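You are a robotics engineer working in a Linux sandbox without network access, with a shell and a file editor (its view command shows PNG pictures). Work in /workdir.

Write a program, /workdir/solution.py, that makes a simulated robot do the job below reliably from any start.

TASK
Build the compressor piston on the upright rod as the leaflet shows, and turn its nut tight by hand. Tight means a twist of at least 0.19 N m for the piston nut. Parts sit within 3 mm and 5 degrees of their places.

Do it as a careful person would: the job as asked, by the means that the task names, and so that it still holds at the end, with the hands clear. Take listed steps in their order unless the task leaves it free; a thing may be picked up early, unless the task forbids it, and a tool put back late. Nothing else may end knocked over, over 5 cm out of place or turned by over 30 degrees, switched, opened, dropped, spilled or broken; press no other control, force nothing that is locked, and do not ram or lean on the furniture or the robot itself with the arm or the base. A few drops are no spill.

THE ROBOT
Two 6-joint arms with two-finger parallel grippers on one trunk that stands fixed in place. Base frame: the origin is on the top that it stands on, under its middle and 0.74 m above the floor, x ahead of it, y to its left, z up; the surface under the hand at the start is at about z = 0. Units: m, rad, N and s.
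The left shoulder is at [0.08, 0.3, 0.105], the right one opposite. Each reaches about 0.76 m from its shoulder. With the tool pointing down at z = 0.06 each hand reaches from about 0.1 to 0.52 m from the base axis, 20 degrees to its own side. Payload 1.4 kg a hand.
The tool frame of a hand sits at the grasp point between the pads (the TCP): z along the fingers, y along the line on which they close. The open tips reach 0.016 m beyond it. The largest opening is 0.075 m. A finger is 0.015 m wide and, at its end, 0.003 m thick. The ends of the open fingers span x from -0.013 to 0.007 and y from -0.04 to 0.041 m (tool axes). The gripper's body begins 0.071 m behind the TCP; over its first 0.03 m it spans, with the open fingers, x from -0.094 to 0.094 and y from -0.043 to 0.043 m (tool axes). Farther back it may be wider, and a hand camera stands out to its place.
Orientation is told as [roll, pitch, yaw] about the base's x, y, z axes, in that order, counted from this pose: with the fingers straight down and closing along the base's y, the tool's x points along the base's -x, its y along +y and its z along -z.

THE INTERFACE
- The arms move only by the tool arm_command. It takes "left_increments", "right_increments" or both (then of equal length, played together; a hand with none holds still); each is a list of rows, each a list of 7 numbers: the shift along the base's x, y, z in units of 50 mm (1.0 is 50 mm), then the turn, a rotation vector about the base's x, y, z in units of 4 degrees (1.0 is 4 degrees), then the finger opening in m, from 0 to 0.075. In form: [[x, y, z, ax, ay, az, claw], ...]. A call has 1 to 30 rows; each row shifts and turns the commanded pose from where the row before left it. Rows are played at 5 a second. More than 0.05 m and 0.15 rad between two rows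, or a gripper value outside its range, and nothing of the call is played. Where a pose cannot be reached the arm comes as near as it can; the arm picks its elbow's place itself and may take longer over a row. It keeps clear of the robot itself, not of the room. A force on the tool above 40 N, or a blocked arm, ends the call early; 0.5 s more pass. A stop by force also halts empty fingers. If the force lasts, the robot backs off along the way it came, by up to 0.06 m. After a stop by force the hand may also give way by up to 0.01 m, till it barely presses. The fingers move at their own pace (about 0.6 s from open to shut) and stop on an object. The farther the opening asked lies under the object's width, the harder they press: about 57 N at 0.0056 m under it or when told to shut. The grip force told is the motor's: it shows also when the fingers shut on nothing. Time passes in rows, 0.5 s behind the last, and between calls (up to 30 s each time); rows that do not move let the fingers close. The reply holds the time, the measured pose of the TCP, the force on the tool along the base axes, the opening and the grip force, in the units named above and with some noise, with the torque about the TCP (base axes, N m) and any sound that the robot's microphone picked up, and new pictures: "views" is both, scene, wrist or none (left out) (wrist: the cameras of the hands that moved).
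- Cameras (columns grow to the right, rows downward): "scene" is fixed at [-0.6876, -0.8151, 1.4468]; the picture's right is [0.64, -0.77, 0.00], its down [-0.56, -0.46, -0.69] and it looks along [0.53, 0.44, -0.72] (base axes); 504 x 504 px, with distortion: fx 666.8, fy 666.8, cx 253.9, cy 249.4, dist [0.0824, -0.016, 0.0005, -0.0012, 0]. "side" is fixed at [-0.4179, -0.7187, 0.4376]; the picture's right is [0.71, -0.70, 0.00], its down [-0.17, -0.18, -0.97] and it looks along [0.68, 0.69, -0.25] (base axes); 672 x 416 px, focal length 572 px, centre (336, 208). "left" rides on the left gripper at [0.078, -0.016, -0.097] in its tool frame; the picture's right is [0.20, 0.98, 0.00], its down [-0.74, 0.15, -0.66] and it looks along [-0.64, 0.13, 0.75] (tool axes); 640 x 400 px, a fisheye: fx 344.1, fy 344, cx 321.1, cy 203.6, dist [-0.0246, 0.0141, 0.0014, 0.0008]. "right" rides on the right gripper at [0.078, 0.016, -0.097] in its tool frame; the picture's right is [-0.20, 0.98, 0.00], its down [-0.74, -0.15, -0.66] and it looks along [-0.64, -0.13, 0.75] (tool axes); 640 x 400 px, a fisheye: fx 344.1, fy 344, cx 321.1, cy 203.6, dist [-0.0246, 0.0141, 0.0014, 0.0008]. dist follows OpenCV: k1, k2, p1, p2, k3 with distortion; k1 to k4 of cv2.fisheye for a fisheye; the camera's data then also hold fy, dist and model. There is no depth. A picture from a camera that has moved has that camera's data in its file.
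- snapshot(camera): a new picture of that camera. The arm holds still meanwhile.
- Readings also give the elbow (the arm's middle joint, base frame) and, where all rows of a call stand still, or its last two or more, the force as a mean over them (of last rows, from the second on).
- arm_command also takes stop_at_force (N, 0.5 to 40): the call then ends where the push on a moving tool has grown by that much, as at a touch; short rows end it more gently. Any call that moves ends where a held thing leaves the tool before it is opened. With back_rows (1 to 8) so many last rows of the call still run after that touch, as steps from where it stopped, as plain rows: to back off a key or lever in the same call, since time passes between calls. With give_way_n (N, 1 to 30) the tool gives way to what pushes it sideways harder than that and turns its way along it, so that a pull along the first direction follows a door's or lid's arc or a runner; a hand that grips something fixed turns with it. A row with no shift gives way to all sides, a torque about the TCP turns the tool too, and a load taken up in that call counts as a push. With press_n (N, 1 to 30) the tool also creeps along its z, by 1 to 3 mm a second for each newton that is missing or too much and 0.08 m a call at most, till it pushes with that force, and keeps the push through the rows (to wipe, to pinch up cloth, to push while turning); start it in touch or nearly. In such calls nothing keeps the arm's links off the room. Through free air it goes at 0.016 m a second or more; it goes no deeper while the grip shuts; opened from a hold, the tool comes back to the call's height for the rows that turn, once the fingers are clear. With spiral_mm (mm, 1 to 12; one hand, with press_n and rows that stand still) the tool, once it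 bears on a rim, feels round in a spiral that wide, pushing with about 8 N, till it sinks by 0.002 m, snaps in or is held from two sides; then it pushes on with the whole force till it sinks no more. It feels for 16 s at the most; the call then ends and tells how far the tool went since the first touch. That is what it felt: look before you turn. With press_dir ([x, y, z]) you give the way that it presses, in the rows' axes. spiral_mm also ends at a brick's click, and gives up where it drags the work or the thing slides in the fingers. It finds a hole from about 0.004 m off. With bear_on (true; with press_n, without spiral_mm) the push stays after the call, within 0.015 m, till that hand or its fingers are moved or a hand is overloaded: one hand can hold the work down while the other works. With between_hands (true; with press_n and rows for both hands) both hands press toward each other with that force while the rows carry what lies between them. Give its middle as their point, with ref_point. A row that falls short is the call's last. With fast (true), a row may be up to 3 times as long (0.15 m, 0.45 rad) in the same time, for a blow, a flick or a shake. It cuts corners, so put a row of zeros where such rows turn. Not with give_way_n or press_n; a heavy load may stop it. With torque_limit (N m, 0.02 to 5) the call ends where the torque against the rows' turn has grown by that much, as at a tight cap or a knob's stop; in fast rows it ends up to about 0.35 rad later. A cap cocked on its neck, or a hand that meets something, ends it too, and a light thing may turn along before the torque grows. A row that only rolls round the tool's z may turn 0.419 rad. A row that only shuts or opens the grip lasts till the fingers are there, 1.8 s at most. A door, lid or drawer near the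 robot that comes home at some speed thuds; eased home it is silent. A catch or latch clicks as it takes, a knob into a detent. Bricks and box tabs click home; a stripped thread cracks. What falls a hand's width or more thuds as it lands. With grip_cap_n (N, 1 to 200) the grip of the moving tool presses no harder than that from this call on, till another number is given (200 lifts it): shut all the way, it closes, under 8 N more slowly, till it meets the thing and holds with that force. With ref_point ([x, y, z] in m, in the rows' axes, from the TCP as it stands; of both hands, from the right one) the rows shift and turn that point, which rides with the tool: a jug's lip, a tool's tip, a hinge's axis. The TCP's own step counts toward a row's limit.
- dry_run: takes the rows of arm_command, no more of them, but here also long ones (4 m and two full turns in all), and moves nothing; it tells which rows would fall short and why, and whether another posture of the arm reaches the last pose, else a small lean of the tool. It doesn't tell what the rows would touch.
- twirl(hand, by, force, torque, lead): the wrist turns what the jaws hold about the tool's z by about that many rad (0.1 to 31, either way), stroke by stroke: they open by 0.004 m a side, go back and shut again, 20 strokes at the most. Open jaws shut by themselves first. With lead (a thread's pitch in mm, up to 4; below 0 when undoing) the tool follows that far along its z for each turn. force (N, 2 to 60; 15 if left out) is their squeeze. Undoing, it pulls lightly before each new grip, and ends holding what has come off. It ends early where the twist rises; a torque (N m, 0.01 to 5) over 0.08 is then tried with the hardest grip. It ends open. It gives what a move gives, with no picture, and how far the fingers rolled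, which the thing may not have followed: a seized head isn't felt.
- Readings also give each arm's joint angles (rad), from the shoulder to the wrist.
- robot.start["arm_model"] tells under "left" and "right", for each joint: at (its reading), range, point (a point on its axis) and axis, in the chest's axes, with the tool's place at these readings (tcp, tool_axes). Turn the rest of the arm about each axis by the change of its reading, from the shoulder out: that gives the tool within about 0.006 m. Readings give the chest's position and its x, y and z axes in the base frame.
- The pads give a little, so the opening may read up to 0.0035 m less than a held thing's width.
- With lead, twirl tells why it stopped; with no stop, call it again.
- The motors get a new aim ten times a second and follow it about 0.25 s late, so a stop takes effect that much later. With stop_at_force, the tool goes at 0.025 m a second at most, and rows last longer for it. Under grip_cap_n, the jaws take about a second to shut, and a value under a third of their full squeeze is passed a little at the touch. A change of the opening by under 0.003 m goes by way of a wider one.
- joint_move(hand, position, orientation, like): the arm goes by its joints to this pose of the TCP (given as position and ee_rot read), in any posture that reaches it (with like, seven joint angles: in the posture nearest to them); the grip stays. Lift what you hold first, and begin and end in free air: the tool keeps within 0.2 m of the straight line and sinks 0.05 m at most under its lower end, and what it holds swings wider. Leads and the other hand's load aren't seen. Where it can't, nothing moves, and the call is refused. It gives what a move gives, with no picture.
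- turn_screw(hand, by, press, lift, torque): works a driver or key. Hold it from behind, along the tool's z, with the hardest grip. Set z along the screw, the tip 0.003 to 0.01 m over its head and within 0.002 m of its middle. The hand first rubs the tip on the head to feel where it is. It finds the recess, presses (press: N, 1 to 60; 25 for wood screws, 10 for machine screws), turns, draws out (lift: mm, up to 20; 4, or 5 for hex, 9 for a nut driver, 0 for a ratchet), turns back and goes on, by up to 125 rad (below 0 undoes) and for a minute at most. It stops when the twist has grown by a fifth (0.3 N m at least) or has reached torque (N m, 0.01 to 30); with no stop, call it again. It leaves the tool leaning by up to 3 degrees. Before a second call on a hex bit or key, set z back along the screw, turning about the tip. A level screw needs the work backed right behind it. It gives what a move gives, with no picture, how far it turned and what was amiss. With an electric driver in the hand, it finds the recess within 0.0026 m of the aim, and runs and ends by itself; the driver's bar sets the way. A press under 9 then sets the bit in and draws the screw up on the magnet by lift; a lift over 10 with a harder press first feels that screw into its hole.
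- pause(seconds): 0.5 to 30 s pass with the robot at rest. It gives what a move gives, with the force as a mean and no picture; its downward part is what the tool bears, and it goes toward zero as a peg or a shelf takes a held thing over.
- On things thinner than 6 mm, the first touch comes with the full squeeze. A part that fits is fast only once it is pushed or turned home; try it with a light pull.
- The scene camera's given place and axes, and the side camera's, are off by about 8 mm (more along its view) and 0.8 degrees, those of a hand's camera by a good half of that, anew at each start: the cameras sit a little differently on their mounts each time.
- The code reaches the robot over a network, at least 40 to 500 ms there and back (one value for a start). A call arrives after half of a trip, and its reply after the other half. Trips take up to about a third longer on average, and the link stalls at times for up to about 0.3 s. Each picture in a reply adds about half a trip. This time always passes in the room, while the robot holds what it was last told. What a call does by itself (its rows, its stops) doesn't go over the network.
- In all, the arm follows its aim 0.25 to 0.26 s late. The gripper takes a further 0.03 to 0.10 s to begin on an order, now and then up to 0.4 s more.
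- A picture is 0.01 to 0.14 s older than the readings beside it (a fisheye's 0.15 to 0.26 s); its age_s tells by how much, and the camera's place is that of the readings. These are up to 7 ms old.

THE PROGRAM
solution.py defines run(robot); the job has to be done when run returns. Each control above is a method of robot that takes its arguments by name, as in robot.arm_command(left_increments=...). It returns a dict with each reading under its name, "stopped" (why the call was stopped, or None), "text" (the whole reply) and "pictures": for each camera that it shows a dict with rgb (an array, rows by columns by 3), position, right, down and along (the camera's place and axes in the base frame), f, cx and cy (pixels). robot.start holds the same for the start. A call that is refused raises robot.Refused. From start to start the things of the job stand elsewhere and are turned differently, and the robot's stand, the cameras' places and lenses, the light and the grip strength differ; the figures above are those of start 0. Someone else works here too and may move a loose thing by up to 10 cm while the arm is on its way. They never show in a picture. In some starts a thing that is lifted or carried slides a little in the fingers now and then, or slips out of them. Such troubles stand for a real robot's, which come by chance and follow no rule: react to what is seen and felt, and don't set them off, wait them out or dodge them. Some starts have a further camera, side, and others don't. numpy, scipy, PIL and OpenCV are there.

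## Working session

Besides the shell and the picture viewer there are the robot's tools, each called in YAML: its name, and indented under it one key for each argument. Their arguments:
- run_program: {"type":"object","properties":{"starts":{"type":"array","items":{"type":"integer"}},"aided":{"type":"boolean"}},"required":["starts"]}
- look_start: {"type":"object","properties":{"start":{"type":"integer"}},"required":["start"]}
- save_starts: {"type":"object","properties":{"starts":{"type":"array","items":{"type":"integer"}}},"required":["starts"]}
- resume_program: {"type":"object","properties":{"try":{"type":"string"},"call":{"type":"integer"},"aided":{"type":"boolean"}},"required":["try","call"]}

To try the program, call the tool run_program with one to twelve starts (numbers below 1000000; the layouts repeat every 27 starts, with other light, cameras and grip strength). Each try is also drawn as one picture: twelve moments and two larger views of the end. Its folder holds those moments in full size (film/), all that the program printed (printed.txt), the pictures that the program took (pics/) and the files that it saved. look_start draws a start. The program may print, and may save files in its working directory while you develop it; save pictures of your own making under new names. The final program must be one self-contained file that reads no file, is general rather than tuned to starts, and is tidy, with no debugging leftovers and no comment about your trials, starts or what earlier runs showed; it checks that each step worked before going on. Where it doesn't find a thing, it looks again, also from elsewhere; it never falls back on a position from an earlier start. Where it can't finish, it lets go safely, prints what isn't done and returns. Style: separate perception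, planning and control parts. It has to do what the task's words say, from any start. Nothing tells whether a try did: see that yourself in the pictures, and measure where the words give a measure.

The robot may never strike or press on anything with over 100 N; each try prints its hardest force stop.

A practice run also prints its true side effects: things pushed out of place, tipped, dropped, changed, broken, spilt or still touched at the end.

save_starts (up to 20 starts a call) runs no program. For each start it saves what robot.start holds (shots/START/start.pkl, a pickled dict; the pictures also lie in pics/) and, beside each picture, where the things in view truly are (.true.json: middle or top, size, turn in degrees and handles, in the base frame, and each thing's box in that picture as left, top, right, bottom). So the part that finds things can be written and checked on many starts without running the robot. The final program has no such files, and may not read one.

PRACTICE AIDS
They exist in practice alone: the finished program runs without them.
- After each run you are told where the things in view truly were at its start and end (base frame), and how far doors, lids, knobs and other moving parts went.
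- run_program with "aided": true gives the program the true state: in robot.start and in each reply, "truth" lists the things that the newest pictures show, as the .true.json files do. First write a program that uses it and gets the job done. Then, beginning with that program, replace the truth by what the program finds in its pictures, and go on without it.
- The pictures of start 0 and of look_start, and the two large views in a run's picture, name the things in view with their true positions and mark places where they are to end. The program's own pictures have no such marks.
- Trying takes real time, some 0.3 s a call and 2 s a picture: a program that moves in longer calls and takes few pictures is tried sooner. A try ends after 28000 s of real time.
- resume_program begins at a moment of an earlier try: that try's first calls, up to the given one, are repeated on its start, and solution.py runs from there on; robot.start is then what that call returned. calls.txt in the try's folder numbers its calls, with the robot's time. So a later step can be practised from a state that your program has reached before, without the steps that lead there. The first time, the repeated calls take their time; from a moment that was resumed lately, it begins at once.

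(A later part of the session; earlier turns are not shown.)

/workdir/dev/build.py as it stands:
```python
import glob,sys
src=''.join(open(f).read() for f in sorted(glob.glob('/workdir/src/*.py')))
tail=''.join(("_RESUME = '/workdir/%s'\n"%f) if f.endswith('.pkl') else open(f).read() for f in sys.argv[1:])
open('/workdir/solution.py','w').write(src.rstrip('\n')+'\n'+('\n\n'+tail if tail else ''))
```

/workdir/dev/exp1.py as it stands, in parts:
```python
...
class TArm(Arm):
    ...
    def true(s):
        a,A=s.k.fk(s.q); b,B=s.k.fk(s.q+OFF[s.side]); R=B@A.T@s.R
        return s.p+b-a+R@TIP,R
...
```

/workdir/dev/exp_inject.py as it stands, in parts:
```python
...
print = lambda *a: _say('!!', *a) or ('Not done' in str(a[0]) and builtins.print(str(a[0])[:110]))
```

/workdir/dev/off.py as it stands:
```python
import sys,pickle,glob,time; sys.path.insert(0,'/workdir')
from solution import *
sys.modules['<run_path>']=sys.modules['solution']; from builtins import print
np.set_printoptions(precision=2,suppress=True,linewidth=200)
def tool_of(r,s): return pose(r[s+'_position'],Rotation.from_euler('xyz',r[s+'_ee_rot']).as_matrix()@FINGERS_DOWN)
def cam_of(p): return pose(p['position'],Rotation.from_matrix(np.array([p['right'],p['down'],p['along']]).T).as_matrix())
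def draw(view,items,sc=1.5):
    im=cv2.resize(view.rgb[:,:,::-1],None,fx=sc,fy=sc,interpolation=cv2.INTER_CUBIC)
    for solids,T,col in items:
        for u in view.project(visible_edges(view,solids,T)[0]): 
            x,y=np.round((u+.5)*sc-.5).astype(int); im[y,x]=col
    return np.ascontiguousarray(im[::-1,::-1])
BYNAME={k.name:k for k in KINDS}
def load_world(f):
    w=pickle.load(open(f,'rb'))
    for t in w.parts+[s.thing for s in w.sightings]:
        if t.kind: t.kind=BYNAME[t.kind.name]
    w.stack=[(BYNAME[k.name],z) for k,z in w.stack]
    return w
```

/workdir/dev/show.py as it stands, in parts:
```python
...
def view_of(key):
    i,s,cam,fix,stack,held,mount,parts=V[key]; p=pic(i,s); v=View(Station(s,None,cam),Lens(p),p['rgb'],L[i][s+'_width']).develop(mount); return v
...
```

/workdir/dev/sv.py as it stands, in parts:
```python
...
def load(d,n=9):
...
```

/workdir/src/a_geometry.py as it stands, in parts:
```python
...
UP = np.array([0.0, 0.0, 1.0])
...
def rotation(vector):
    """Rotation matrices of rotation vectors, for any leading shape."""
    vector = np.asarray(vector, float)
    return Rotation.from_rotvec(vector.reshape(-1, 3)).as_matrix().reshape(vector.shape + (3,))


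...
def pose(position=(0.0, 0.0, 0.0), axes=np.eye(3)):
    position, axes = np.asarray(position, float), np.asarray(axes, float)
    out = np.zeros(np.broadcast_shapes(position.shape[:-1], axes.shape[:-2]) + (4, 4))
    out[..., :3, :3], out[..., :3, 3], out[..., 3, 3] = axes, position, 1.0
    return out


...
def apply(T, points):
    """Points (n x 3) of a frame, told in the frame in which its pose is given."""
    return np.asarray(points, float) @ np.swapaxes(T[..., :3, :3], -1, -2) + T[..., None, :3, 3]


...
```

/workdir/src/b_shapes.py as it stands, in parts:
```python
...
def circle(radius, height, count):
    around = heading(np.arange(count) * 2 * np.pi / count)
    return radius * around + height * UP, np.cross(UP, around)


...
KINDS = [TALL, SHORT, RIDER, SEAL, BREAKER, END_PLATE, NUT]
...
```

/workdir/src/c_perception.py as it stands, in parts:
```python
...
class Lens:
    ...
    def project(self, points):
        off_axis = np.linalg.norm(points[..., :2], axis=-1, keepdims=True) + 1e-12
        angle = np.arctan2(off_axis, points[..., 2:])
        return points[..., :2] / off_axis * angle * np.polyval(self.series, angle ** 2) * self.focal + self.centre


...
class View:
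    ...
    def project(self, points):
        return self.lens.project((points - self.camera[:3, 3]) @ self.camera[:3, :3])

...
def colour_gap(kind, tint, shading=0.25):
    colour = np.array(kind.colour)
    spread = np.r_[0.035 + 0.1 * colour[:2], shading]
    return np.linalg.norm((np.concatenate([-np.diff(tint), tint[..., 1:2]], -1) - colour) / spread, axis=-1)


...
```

View /workdir/runs/020_start8/film.png

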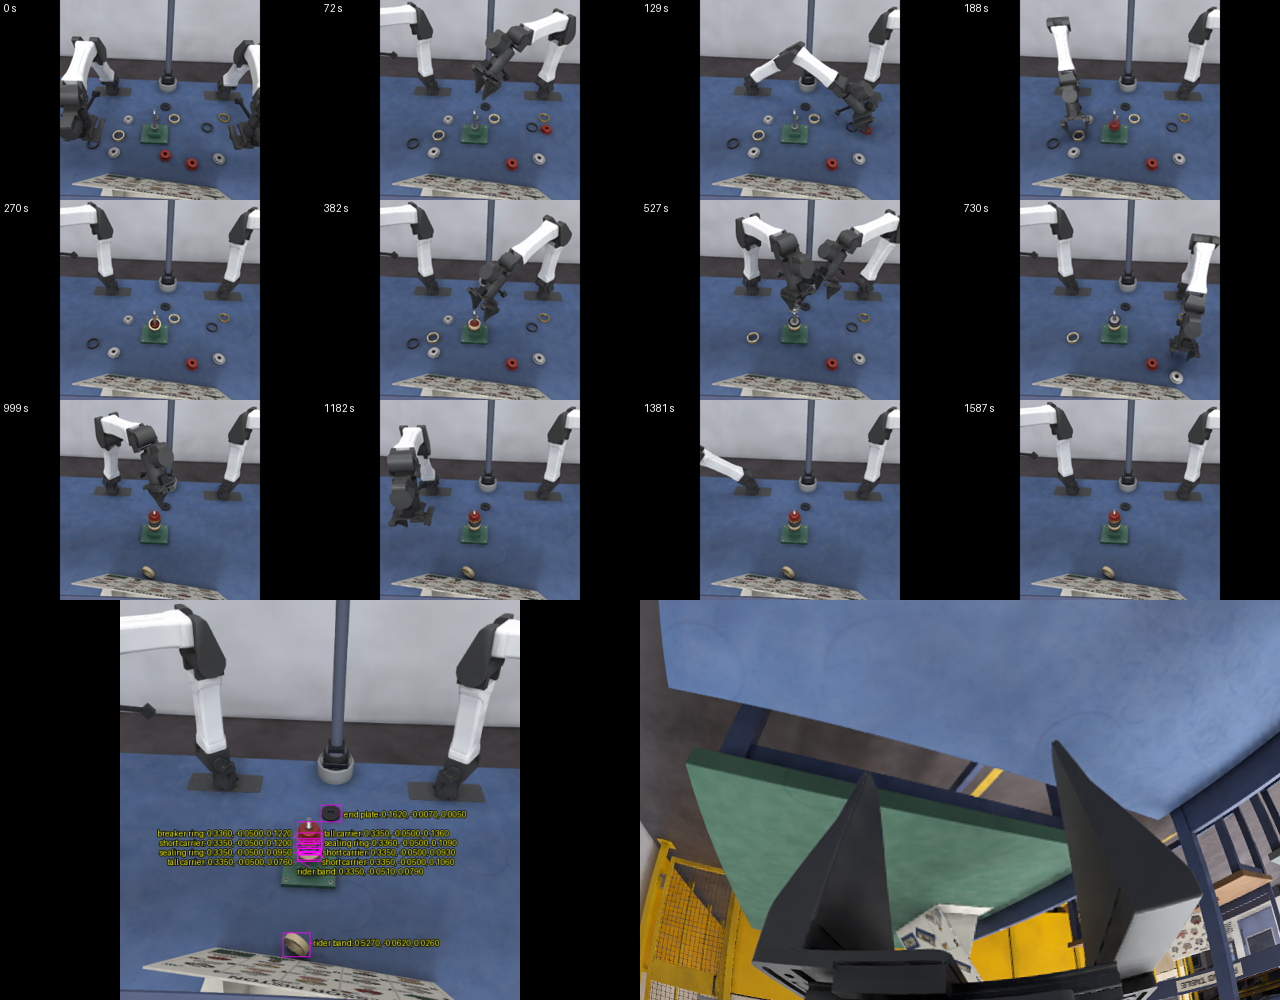

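```bash
cd /workdir; export OMP_NUM_THREADS=1; python dev/build.py; sed -n '700,835p' runs/020_start8/dev.txt | grep -E "pic|LOOK_AT|STRAY" | cut -c1-60 | tr '\n' ';' | sed 's/ F\[[^;]*//g' ; echo
```

```text
LOOK_AT [329.  -54.6 165.9];LOOK_AT [360. -50.   0.];  #425 t1006 r;LOOK_AT [360.  50.   0.];  #428 t1030 l;LOOK_AT [260. -50.   0.];  #432 t1050 r;LOOK_AT [ 360. -150.    0.];  #434 t1064 r;LOOK_AT [260.  50.   0.];  #436 t1078 r;LOOK_AT [ 260. -150.    0.];  #438 t1095 r;LOOK_AT [ 460. -150.    0.];  #440 t1106 r;LOOK_AT [360. 150.   0.];  #443 t1121 l;LOOK_AT [260. 150.   0.];  #445 t1127 l;LOOK_AT [ 160. -150.    0.];  #447 t1134 l;STRAY rider band [333.4 -57.5 151.8] rel [  4.4  -3.2 144.8];LOOK_AT [333.4 -57.5 151.8];  #450 t1158 r;LOOK_AT [160. 150.   0.];  #452 t1168 r;LOOK_AT [ 560. -250.    0.];  #454 t1183 r;LOOK_AT [ 60. -50.   0.];  #456 t1195 r;LOOK_AT [460. 250.   0.];  #459 t1209 l;LOOK_AT [60. 50.  0.];  #461 t1217 l;LOOK_AT [  60. -150.    0.];  #464 t1232 r;LOOK_AT [160. 250.   0.];  #467 t1248 l;LOOK_AT [560. 250.   0.];  #469 t1256 l;LOOK_AT [ 160. -350.    0.];  #472 t1266 r;LOOK_AT [360. 350.   0.];  #475 t1279 l;LOOK_AT [ 360. -450.    0.];  #478 t1286 r;STRAY rider band [ 342.8 -662.2   29.8] rel [  13.7 -604.6  ;LOOK_AT [ 342.8 -662.2   29.8];  #480 t1298 r;  #482 t1304 r;  #485 t1309 r;LOOK_AT [ 360. -650.    0.];  #493 t1320 r;
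```

```bash
cd /workdir; export OMP_NUM_THREADS=1; PYTHONPATH=dev:$PYTHONPATH python dev/show.py runs/020_start8 425 428 432 440 480 485
```

```text
(no output)
```

View /workdir/dev/t.png

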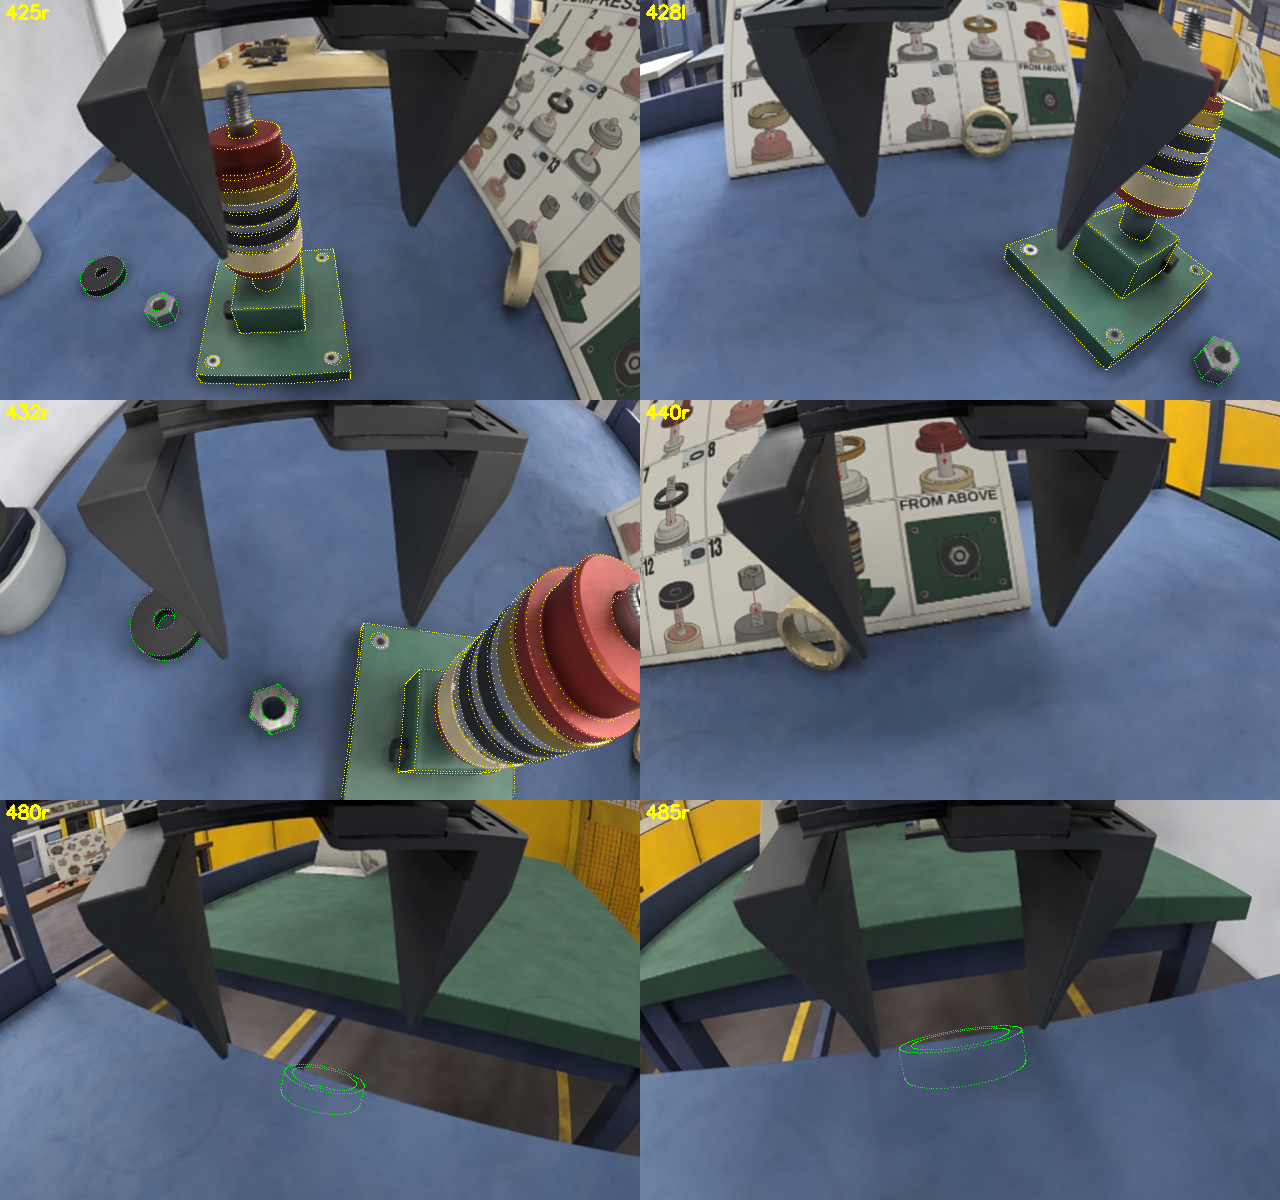

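```bash
cd /workdir; export OMP_NUM_THREADS=1; sed -n '/DROP short carrier 11.13/,/^PICK/p' runs/020_start3/dev.txt | cut -c1-170 | head -30; sed -n '/DROP short carrier 7.8/,$p' runs/020_start3/dev.txt | grep -vE "^  #.*[^c] *$" | cut -c1-170 | head -40; sed -n '/DROP piston/,$p' runs/020_start4/dev.txt | grep -E "pic|STRAY|LOOK" | cut -c1-100; python dev/t31.py 2>/dev/null | tail -5; cat dev/t31.py
```

```text
DROP short carrier 11/13 stack 2 t 238 -> (array([546.,  85.,   7.]), array([209.1,  78.2,   7. ]), 0)
!! short carrier: it is not gripped as it should be: the fingers are 0 mm apart
EMPTY_HANDS 
LET_GO 
  #99 t239 l F[0 0 0] Tz-0.02 w75.0 lag[-2 -2 -1  6  0  0]  
  #100 t241 l F[ 0  1 -1] Tz-0.01 w75.0 lag[ 1 -3 -4  7 -1  6]  
SEARCH 
LOOK_AT [337.5   5.3 106. ]
  #101 t243 l F[ 0 -1  1] Tz0.02 w75.0 lag[-2 -1  2  4 -5 -5]  
  #102 t244 l F[-1  0 -1] Tz0.01 w75.0 lag[-1 -1  2  3 -4 -1] pic 
   view found 5 fix shift [-0.7 -0.4  0. ]
   aloft l sup 0.72 seen 1.00 moved [-0.9  0.6 -3.6] [ 0.2 -2.4]
STRAY short carrier [543.4  92.1   7.1] rel [205.4  86.4  13.8] tilt 175 TRUE [546.   85.    0.4] tilt 0
LOOK_AT [543.4  92.1   7.1]
  #103 t255 l F[-2  0  0] Tz0.03 w75.0 lag[ 0 -2 -2  4 -5 -4]  
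  #104 t256 l F[-1  0 -1] Tz0.03 w75.0 lag[ 0 -2 -2  3 -6 -3] pic 
   aloft l sup 0.78 seen 1.00 moved [ 2.8  0.9 -4.8] [-1.1 -4.4]
   view found 4  shift [-0.6  0.4 -0.5]
SEARCH 
PICK short carrier right at [225.5  66.5   0. ] tilt 0 w 40 lean 0.78 yaw 1.15 score -0.6
DROP short carrier 7/8 stack 4 t 406 -> (array([533., 132.,   9.]), array([196.7, 125.3,   9. ]), 6)
!! short carrier: it is not gripped as it should be: the fingers are 0 mm apart
EMPTY_HANDS 
LET_GO 
SEARCH 
LOOK_AT [337.3   5.1 119.3]
   aloft l sup 0.71 seen 1.00 moved [ 2.2 -1.2 -1.5] [0.5 0. ]
   view found 4 fix shift [0.5 0.4 0.2]
   aloft l sup 0.87 seen 1.00 moved [ 0.1  0.  -0.1] [-0.1  0. ]
STRAY short carrier [534.2 138.8   8.3] rel [197.2 133.2   1.6] tilt 5 TRUE [533.  132.    2.3] tilt 6
LOOK_AT [534.2 138.8   8.3]
   aloft l sup 0.69 seen 0.90 moved [0.9 0.1 0.2] [-0.3 -1.3]
   aloft l sup 0.81 seen 1.00 moved [ 0.4 -0.4  0.7] [-0.6  1.5]
   view found 3  shift [-0.4  0.1 -0.2]
SEARCH 
PICK short carrier left at [534.  138.1   2.2] tilt 6 w 40 lean 0.70 yaw -0.53 score 20.5
   aloft l sup 0.66 seen 0.69 moved [0.3 0.5 0.6] [-2.2 -0.6]
   aloft l sup 0.78 seen 1.00 moved [-0.3  0.1  0.8] [1.3 1.2]
   view found 3  shift [-0.3 -0.1 -0.5]
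!! short carrier: there is no room for the fingers after all
EMPTY_HANDS 
SEARCH 
SEARCH 
PICK short carrier right at [533.7 138.    2.4] tilt 7 w 40 lean 0.84 yaw 0.79 score 19.6
   aloft r sup 0.66 seen 1.00 moved [-0.4 -1.6  2.5] [-3.2  1.8]
   aloft r sup 0.87 seen 1.00 moved [ 1.4 -2.1  2.4] [ 1.1 -0.6]
   view found 2  shift [-1.6  1.8 -2.2]
   aloft r sup 0.66 seen 1.00 moved [-1.2 -0.1 -0.6] [-4.   0.6]
   aloft r sup 0.89 seen 0.99 moved [-0.  -0.8  0.1] [-0.1 -1. ]
   view found 1  shift [-0.3  0.5  0.1]
   aloft r sup 0.93 seen 0.80 moved [-0.8  0.4  0.1] [-0.  -0.5]
   aloft r sup 0.71 seen 1.00 moved [-0.3  1.5 -0. ] [-3.9  0.6]
   view found 2  shift [ 0.1 -1.1 -0.6]
!! short carrier: it has to be laid flat first
EMPTY_HANDS 
SET_DOWN 
   aloft r sup 0.85 seen 0.80 moved [-0.4  0.2 -0.1] [-0.1  0.4]
   view found 0  shift [ 0.  0. -0.]
LET_GO 
   view found 1  shift [-0.4 -0.  -0.8]
LOOK_AT [322.7  55.7 174.9]
LOOK_AT [360.  50.   0.]
  #434 t1041 r F[0 1 0] Tz-0.03 w75.0 lag[ 0 -1  2  2 -9 -8] pic 
STRAY piston nut [320.7   5.6  27.6] rel [  3.6 -46.9  27.6] tilt 90 TRUE [333.    2.   17.5] tilt 9
LOOK_AT [320.7   5.6  27.6]
  #436 t1062 r F[1 0 0] Tz0.03 w75.0 lag[ 0 -1  0 -2  0  5] pic 
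import pickle,sys,glob,numpy as np
np.set_printoptions(precision=3,suppress=True,linewidth=200)
for d in sys.argv[1:]:
    L=pickle.load(open(d+'/log.pkl','rb'))
    for i,r in enumerate(L):
        if r.get('stopped') and 'left the tool' in r['stopped']:
            print(d,i,r['stopped'][:200]); s='right' if 'right hand' in r['stopped'] else 'left'
            print('   from',L[i-1][s+'_position'],'to',r[s+'_position'],r[s+'_ee_rot'],len(r['args'][s+'_increments']), r['text'].splitlines()[-1][:100] if 0 else [l for l in r['text'].splitlines() if 'sound' in l or 'thud' in l])
            for j in range(i,min(i+12,len(L))):
                odd=[(t['name'],t['centre'],t['tilt']) for t in L[j].get('truth',[]) if t.get('tilt',0) and abs(t['tilt'])>6 and t['name']!='leaflet']
                if odd: print('    ',j,odd); break
```

```bash
cd /workdir; export OMP_NUM_THREADS=1; PYTHONPATH=dev:$PYTHONPATH python dev/show.py runs/020_start3 102 104; cp dev/t.png dev/t1.png; PYTHONPATH=dev:$PYTHONPATH python dev/show.py runs/020_start4 434 436; cp dev/t.png dev/t2.png; sed -n '/DROP piston/,$p' runs/020_start18/dev.txt | grep -E "pic|STRAY|LOOK" | cut -c1-60 | head -12;  python -c "
import cv2,numpy as np
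cv2.imwrite('dev/t.png',np.vstack([cv2.imread('dev/t1.png'),cv2.imread('dev/t2.png')]))"; python dev/t31.py runs/017_* runs/020_* 2>&1 | cut -c1-170
```

```text
LOOK_AT [331.9   6.4 174.9]
LOOK_AT [360.  50.   0.]
  #525 t1211 l F[0 0 0] Tz-0.02 w74.9 lag[ 0 -2 -1  0 -1  3]
LOOK_AT [360. -50.   0.]
  #528 t1234 r F[-1  0  0] Tz-0.02 w74.5 lag[ 1  5 -1  3 -2 
LOOK_AT [260.  50.   0.]
  #530 t1246 r F[-1 -1  0] Tz0.00 w74.5 lag[ 3  6  1  2 -3  
LOOK_AT [260. -50.   0.]
  #534 t1273 l F[ 0 -1  0] Tz0.01 w74.9 lag[ 0 -3  2 -1  0  
LOOK_AT [460.  50.   0.]
  #536 t1288 l F[-2  1  0] Tz0.03 w74.9 lag[-1 -1  1  5 -2  
LOOK_AT [360. 150.   0.]
runs/017_start1 279 stopped in row 9 (right hand): the held thing left the tool; the commanded pose is now the measured one
   from [0.2192, 0.094, 0.0674] to [0.288, 0.0114, 0.2411] [-0.021, -0.576, 0.972] 9 ['heard: thud']
runs/017_start1 347 stopped in row 8 (right hand): the held thing left the tool; the commanded pose is now the measured one
   from [0.1464, 0.2716, 0.0601] to [0.2451, 0.1691, 0.1683] [-0.072, -0.731, 1.895] 15 []
runs/017_start1 368 stopped in row 3 (right hand): the held thing left the tool; the commanded pose is now the measured one
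   from [0.1788, 0.2355, 0.0294] to [0.1791, 0.2353, 0.0682] [-0.023, -0.489, 1.203] 3 []
runs/017_start12 51 stopped in row 1 (right hand): the held thing left the tool; the commanded pose is now the measured one
   from [0.2397, -0.0853, 0.0648] to [0.2395, -0.0851, 0.0656] [0.023, -0.826, 0.845] 1 []
runs/017_start12 126 stopped in row 8 (left hand): the held thing left the tool; the commanded pose is now the measured one
   from [0.3237, 0.1849, 0.0548] to [0.2889, 0.0783, 0.2093] [0.011, -0.792, -0.805] 8 ['heard: thud']
runs/017_start12 316 stopped in row 9 (left hand): the held thing left the tool; the commanded pose is now the measured one
   from [0.2465, -0.0864, 0.0603] to [0.2886, 0.0476, 0.2169] [0.001, -0.403, -0.864] 9 ['heard: thud']
     316 [('rider band', [0.304, -0.062, 0.007], 180)]
runs/017_start14 23 stopped in row 7 (left hand): the held thing left the tool; the commanded pose is now the measured one
   from [0.1458, -0.0013, 0.0677] to [0.2466, 0.0494, 0.1723] [-0.089, -0.852, -0.834] 10 []
runs/017_start8 181 stopped in row 8 (right hand): the held thing left the tool; the commanded pose is now the measured one
   from [0.2506, -0.1791, 0.0639] to [0.324, -0.0563, 0.2229] [0.042, -0.452, 0.726] 8 ['heard: thud']
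     181 [('short carrier', [0.183, -0.183, 0.007], 180)]
runs/020_start0 311 stopped in row 14 (left hand): the held thing left the tool; the commanded pose is now the measured one
   from [0.3888, 0.268, 0.0501] to [0.3309, 0.0031, 0.1992] [-0.028, -0.438, -0.77] 14 ['heard: thud']
     311 [('breaker ring', [0.364, 0.112, 0.004], 180)]
runs/020_start18 214 stopped in row 3 (left hand): the held thing left the tool; the commanded pose is now the measured one
   from [0.2799, 0.1125, 0.0315] to [0.2811, 0.1113, 0.071] [0.017, -0.532, -0.696] 3 []
runs/020_start8 374 stopped in row 3 (left hand): the held thing left the tool; the commanded pose is now the measured one
   from [0.4726, 0.111, 0.0257] to [0.4713, 0.1121, 0.0609] [0.037, -0.529, -0.497] 3 []
```

View /workdir/dev/t.png

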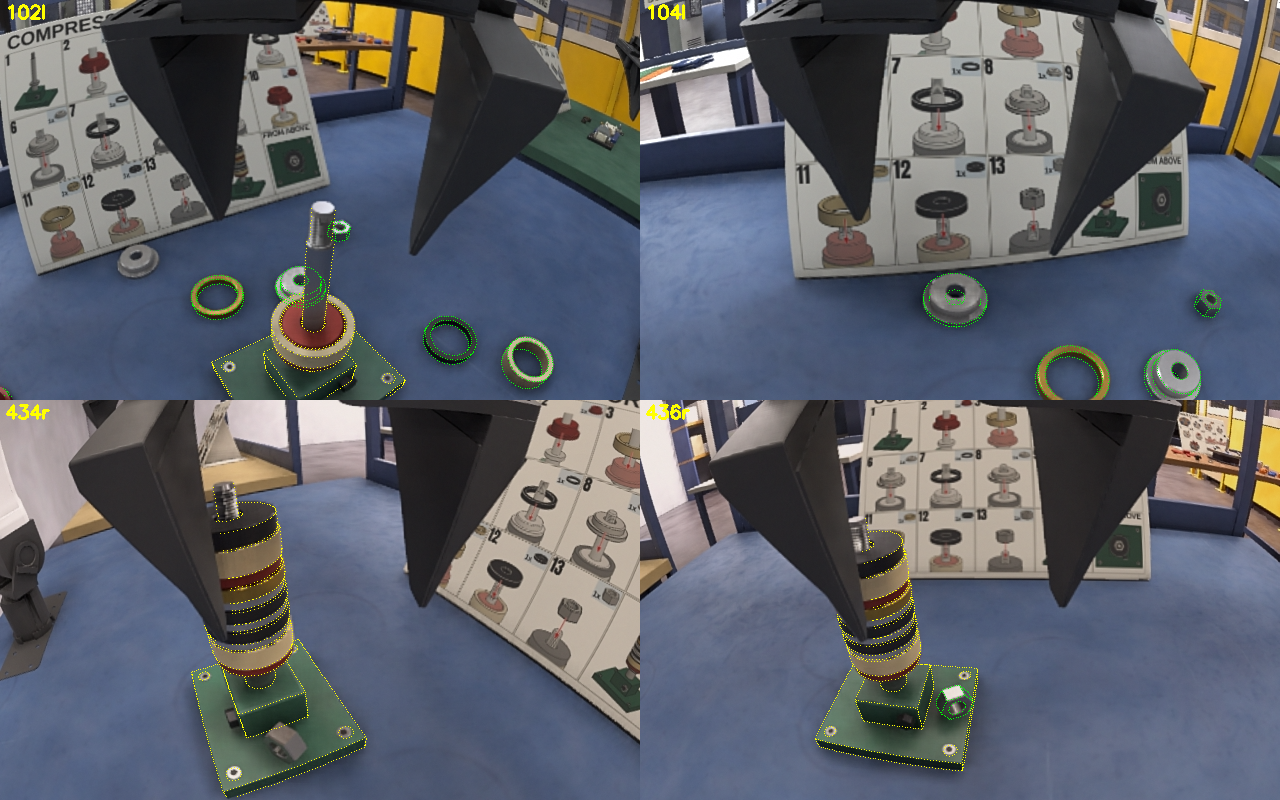

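```bash
cd /workdir; sed -n '/DROP rider band 9.9/,/laid flat/p' runs/020_start8/dev.txt | grep -v "view found" | cut -c1-150 | sed -n '8,75p'; grep -B12 "joint 4 at its end" runs/020_start4/dev.txt | cut -c1-260 | tail -14;  grep -B6 "would meet the robot" runs/020_start18/dev.txt | cut -c1-300 | tail -8; python - <<'E'
import json,glob
for s in (0,3,8):
    for t in json.load(open(glob.glob(f'/workdir/shots/{s}/pics/*scene*.true.json')[0])):
        if 'leaf' in str(t)[:80]: print(t)
E
```

```text
LOOK_AT [329.  -54.9 106. ]
  #82 t205 r F[0 1 0] Tz0.00 w74.9 lag[-1  0  1  2 -7  0]  
  #83 t206 r F[-1  0  0] Tz-0.04 w74.9 lag[-1  0  1  2 -7  0] pic 
   aloft r sup 0.92 seen 0.83 moved [-0.2 -0.1  0.2] [0.1 0. ]
STRAY rider band [336.5 -54.3  90.1] rel [ 4.3  0.1 83.8] tilt 26 TRUE [343. -49.  81.] tilt 27
LOOK_AT [336.5 -54.3  90.1]
  #84 t225 r F[ 1 -1  0] Tz-0.02 w74.9 lag[ 0 -3  1 -7  1  7]  
  #85 t230 l F[-1  0  0] Tz-0.02 w74.9 lag[-2  0  1  4  2  4]  
  #86 t230 l F[-1  0 -1] Tz0.00 w74.9 lag[-2  0  1  3  3  3] pic 
   aloft l sup 0.89 seen 0.82 moved [-1.3  1.6  0.5] [-0.   0.2]
SEARCH 
PICK rider band left at [334.3 -53.7  82.3] tilt 26 w 52 lean 0.84 yaw -1.00 score 19.1
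  #87 t239 l F[0 0 2] Tz-0.01 w64.8 lag[-1  0  3  4 -6  5]  
  #88 t240 l F[-1  0  0] Tz-0.01 w64.8 lag[-1  0  3  4 -6  3] pic 
   aloft l sup 0.86 seen 0.89 moved [-0.4  1.2  1.1] [0.6 0.5]
  #90 t244 l F[-1  1  0] Tz-0.02 w65.0 lag[-2  2  1  4  6 -1]  something holds the hand back
!! rider band: the left arm's move ended early: something holds the hand back
EMPTY_HANDS 
SEARCH 
SEARCH 
PICK rider band right at [334.3 -53.8  82.3] tilt 26 w 52 lean 0.84 yaw 1.28 score 18.7
  #91 t253 l F[ 0  1 -1] Tz-0.01 w75.1 lag[ 2  0 -2 -8  4 -5]  
  #92 t257 r F[0 1 0] Tz0.01 w65.2 lag[ 0 -1  1 -3 -7 -8]  
  #93 t258 r F[0 0 0] Tz-0.01 w65.2 lag[ 0 -1  1 -4 -6 -8] pic 
   aloft r sup 0.89 seen 0.90 moved [-1.5 -0.1  1. ] [1.  0.2]
  #95 t262 r F[2 0 0] Tz-0.01 w65.2 lag[-1 -2  0 -3  2 -5]  something holds the hand back
!! rider band: the right arm's move ended early: something holds the hand back
EMPTY_HANDS 
SEARCH 
SEARCH 
PICK rider band left at [334.7 -53.7  82.1] tilt 26 w 52 lean 0.70 yaw -1.28 score 18.8
  #96 t270 r F[0 0 0] Tz0.00 w75.0 lag[ 1  1 -1  1  1 11]  
  #97 t275 l F[-3  1 -2] Tz0.03 w65.0 lag[-1  1  1  4 -5  4]  
  #98 t276 l F[0 0 0] Tz0.03 w65.0 lag[-1  1  1  4 -5  4] pic 
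   aloft l sup 0.89 seen 0.83 moved [-1.6  0.4  1.5] [ 0.6 -0.2]
  #100 t280 l F[1 0 0] Tz0.01 w65.0 lag[-1  3  0  7  9  2]  something holds the hand back
!! rider band: the left arm's move ended early: something holds the hand back
EMPTY_HANDS 
SEARCH 
SEARCH 
PICK rider band right at [335.  -54.   82.1] tilt 26 w 52 lean 1.25 yaw 0.50 score 17.6
  #101 t289 l F[ 0  0 -1] Tz-0.01 w74.9 lag[ 1  0  0  3  2 -4]  
  #102 t294 r F[0 1 1] Tz-0.03 w64.9 lag[-1  0  3  2 -7  1]  
  #103 t294 r F[-1  0  0] Tz0.05 w64.9 lag[-1  0  3  2 -9  1] pic 
   aloft r sup 0.97 seen 0.71 moved [-0.7  1.1  0.1] [-1.2 -0.8]
  #104 t297 r F[ 1 -1  0] Tz0.00 w64.9 lag[ -1   0   3   2 -13   1]  
  #105 t298 r F[0 0 2] Tz-0.03 w64.9 lag[-1 -1  2 -1 -9  1]  
  #106 t299 r F[1 0 0] Tz-0.03 w64.9 lag[-1 -1  2 -1 -9  3] pic 
   aloft r sup 0.96 seen 0.70 moved [-0.9 -0.5 -0.2] [-0.  -0.1]
  #107 t302 r F[-1  0  1] Tz0.01 w64.9 lag[-1 -1  2 -3 -5  5]  
  #108 t303 r F[ 0 -1  2] Tz0.03 w50.8 lag[-1 -1  3 -2 -9  3]  
  #109 t305 r F[1 2 1] Tz0.01 w50.8 lag[-1 -2 -3 -9 -1  4] part[  4.1   0.1 116.5] tilt[25.3  4. ]  
  #110 t305 r F[0 0 0] Tz0.01 w50.8 lag[-2 -1 -3 -9 -1  4] part[  4.    0.5 116.5] tilt[25.3  4. ] pic 
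   aloft r sup 0.97 seen 0.65 moved [-1.4  0.2  0.4] [-0.5  0.1]
!! rider band: it has to be laid flat first
  #176 t399 l F[ 0  0 -1] Tz-0.01 w38.5 lag[-2  3 -3 15  0 -2]  
  #177 t400 l F[ 1  0 -1] Tz-0.01 w38.5 lag[-2  3 -3 15  0 -4] pic 
   aloft l sup 0.86 seen 0.82 moved [ 1.7 -2.3 -1.5] [-1.  2.]
   view found 3 fix shift [ 0.6  0.3 -0.3]
  #179 t410 l F[0 0 0] Tz0.00 w43.3 lag[-2  1  2 -7  1 -6] part[ -2.6   0.8 196.9] tilt[0.1 0.4]  
  #180 t412 l F[ 1 -2  3] Tz0.03 w0.0 lag[-1  1  2  0  1 -4] part[ -1.4   1.3 196.2] tilt[0.1 0.1]  
  #181 t413 l F[0 0 0] Tz0.00 w0.0 lag[-1  1  1  2  1 -3] part[ -1.4   1.3 195.9] tilt[ 0.1 -0.1]  
DROP short carrier 11/12 stack 4 t 413 -> (array([ 447., -174.,    7.]), array([ 120.7, -231.7,    7. ]), 0)
!! short carrier: it is not gripped as it should be: the fingers are 0 mm apart
EMPTY_HANDS 
LET_GO 
  #183 t415 l F[ 0  0 -1] Tz-0.01 w75.0 lag[-1  1  1  2  1 -3]  
  #184 t417 l F[-1  1 -2] Tz-0.01 w75.0 lag[0 0 0 0 0 0]  left hand out of reach, approached as far as the arm can: row 4 (row 4: joint 4 at its end (1 is at the shoulder); short by 0.009 m and 0.0 rad)
!! short carrier: the left arm's move ended early: left hand out of reach, approached as far as the arm can: row 4 (row 4: joint 4 at its end (1 is at the shoulder); short by 0.009 m and 0.0 rad)
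PICK breaker ring right at [126.5 188.4   0. ] tilt 0 w 52 lean 0.46 yaw 1.64 score -0.4
  #325 t720 l F[ 0  0 -1] Tz0.02 w74.6 lag[ 2 -3 -2  1  1 -3]  
  #326 t724 r F[0 0 0] Tz-0.02 w70.5 lag[ -3  -2   2   4  -4 -11]  
  #327 t725 r F[0 0 0] Tz-0.03 w70.5 lag[-3 -2  2  4 -3 -9] pic 
   view found 2  shift [ 1.5 -0.4 -0.6]
  #328 t730 r F[ 0 -1  0] Tz0.00 w70.5 lag[-2 -5 -1 -5 -1 -8]  
  #329 t731 r F[ 0  0 -1] Tz0.00 w70.5 lag[0 0 0 0 0 0]  right hand out of reach, approached as far as the arm can: row 1 (row 1: the arm would meet the robot's body; short by 0.004 m and 0.0 rad)
!! breaker ring: the right arm's move ended early: right hand out of reach, approached as far as the arm can: row 1 (row 1: the arm would meet the robot's body; short by 0.004 m and 0.0 rad)
```

```bash
cd /workdir; python - <<'E'
import pickle,numpy as np
np.set_printoptions(precision=3,suppress=True,linewidth=200)
L=pickle.load(open('runs/020_start8/log.pkl','rb'))
for i,s in ((88,'left'),(89,'left'),(90,'left'),(93,'right'),(94,'right'),(95,'right')):
    r=L[i]; print(i,r['time_s'],r[s+'_position'],r[s+'_ee_rot'],r[s+'_force'],r[s+'_joint angles'],r['stopped'],np.array(r['args'][s+'_increments']).sum(0)[:6]*[50,50,50,4,4,4],len(r['args'][s+'_increments']))
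print(L[89]['text'][:700])
print([t for t in L[0]['truth'] if 'leaf' in t['name']])
E
```

```text
88 239.5 [0.3486, -0.0188, 0.1374] [-0.466, -0.622, -0.747] [-0.6, 0.5, 0.4] [0.649, 0.257, 0.0, 1.613, 0.695, 1.051, -0.091] None [0. 0. 0. 0. 0. 0.] 1
89 243.5 [0.347, -0.0232, 0.1337] [-0.496, -0.623, -0.731] [-2.5, 16.0, 8.9] [0.651, 0.264, 0.0, 1.627, 0.667, 1.03, -0.075] None [  3.095 -21.874 -26.379  -0.686   0.61   -0.05 ] 2
90 244.3 [0.3454, -0.0209, 0.1347] [-0.497, -0.616, -0.731] [-1.0, 0.9, -0.2] [0.649, 0.26, 0.0, 1.627, 0.681, 1.026, -0.079] None [-5.434 17.094 26.077 -0.174 -0.043  0.111] 1
93 257.8 [0.3555, -0.0796, 0.1401] [0.522, -0.633, 0.967] [-0.2, 0.2, 0.4] [0.375, 0.279, 0.0, 1.548, 1.105, 0.796, -0.681] None [0. 0. 0. 0. 0. 0.] 1
94 261.6 [0.3537, -0.0737, 0.1368] [0.53, -0.632, 0.939] [3.4, -13.2, 12.4] [0.391, 0.267, 0.0, 1.581, 1.052, 0.799, -0.627] None [ -5.514  25.621 -23.431   0.202   0.833   0.672] 2
95 262.5 [0.3526, -0.0759, 0.1372] [0.53, -0.628, 0.934] [1.6, 0.3, -0.1] [0.386, 0.26, 0.0, 1.587, 1.056, 0.801, -0.627] None [  3.329 -21.111  20.77   -0.303  -0.813  -2.448] 1
time_s: 243.5
left_position: [0.347, -0.0232, 0.1337]
left_ee_rot: [-0.496, -0.623, -0.731]
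left_force: [-2.5, 16.0, 8.9]
left_wrist_torque: [-0.87, -0.09, -0.29]
left_width: 0.0647
left_grasp_force: 0.2
left_joint angles: [0.651, 0.264, 0.0, 1.627, 0.667, 1.03, -0.075]
left_elbow: [0.1291, 0.2455, 0.3638]
right_position: [0.225, -0.5009, 0.2236]
right_ee_rot: [0.016, -0.33, -0.899]
right_force: [0.5, -1.0, 0.4]
right_wrist_torque: [0.02, -0.03, 0.02]
right_width: 0.0749
right_grasp_force: 0.2
right_joint angles: [-0.892, -0.11, 0.0, 1.524, 1.398, 1.557, 0.005]
right_elbow: [0.0549, -0.2906, 0.3668]
left joints allow a turn about the tool's z of: [2.094, -2.094]
chest position: [-0.0001, -0.
[{'name': 'leaflet', 'centre': [0.645, -0.02, 0.133], 'size': [0.42, 0.193, 0.265], 'yaw': -95.0, 'tilt': 0, 'foot_top_z': [0.0, 0.265]}]
```

```bash
cd /workdir; export OMP_NUM_THREADS=1; cat > dev/t34.py <<'E'
import sys; sys.argv=['x','runs/020_start8']
from show import *
ims=[]
for key in ('425r','440r'):
    v=view_of(key); im=np.ascontiguousarray(v.rgb[:,:,::-1]).copy()
    off=V[key][3][:3,3]-[0.335,-0.05,0]
    T=pose(np.array([0.645,-0.02,0])+off,rotation(np.radians(-5)*UP))
    for slope,col in ((0.2,(0,0,255)),(0.35,(0,255,0)),(0.5,(255,0,0))):
        for y in (-0.21,0.21):
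            P=apply(T,[[-0.0965+slope*z,y,z] for z in np.linspace(0,0.265,40)])
            for u in v.project(P): cv2.circle(im,tuple(np.round(u).astype(int)),1,col,-1)
    ims.append(im[::-1,::-1])
cv2.imwrite('dev/t.png',np.hstack(ims))
for key,px in (('425r',[(520,280),(570,270),(490,195)]),('428l',[(345,150),(250,150),(130,110)]),('440r',[(160,240),(340,210),(80,240)])):
    v=view_of(key)
    for x,y in px:
        t=np.median(v.tint[399-y-2:399-y+3,639-x-2:639-x+3].reshape(-1,3),0); print(key,np.r_[-np.diff(t),t[1]],[ '%s %.1f'%(k.name[:5],colour_gap(k,t,0.5)) for k in KINDS])
E
PYTHONPATH=dev:$PYTHONPATH python dev/t34.py
```

```text
425r [0.27 0.48 0.77] ['tall  6.4', 'short 4.3', 'rider 1.3', 'seali 6.2', 'break 2.9', 'end p 5.1', 'pisto 4.8']
425r [0.2  0.32 0.65] ['tall  6.1', 'short 1.3', 'rider 2.0', 'seali 3.3', 'break 4.6', 'end p 2.4', 'pisto 1.9']
425r [0.23 0.41 0.42] ['tall  5.9', 'short 2.8', 'rider 0.6', 'seali 4.5', 'break 3.6', 'end p 3.5', 'pisto 3.3']
428l [0.26 0.48 0.58] ['tall  6.3', 'short 4.1', 'rider 0.9', 'seali 5.9', 'break 2.9', 'end p 4.8', 'pisto 4.6']
428l [0.19 0.32 0.51] ['tall  6.1', 'short 1.3', 'rider 1.8', 'seali 3.1', 'break 4.5', 'end p 2.3', 'pisto 1.8']
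428l [0.26 0.51 0.03] ['tall  6.1', 'short 4.7', 'rider 1.0', 'seali 6.2', 'break 2.5', 'end p 5.1', 'pisto 5.1']
440r [0.29 0.49 0.21] ['tall  5.9', 'short 4.7', 'rider 1.1', 'seali 6.3', 'break 2.5', 'end p 5.1', 'pisto 5.1']
440r [0.19 0.31 0.52] ['tall  6.1', 'short 1.0', 'rider 2.0', 'seali 2.9', 'break 4.7', 'end p 2.1', 'pisto 1.5']
440r [0.19 0.32 0.63] ['tall  6.2', 'short 1.2', 'rider 2.0', 'seali 3.2', 'break 4.6', 'end p 2.4', 'pisto 1.8']
```

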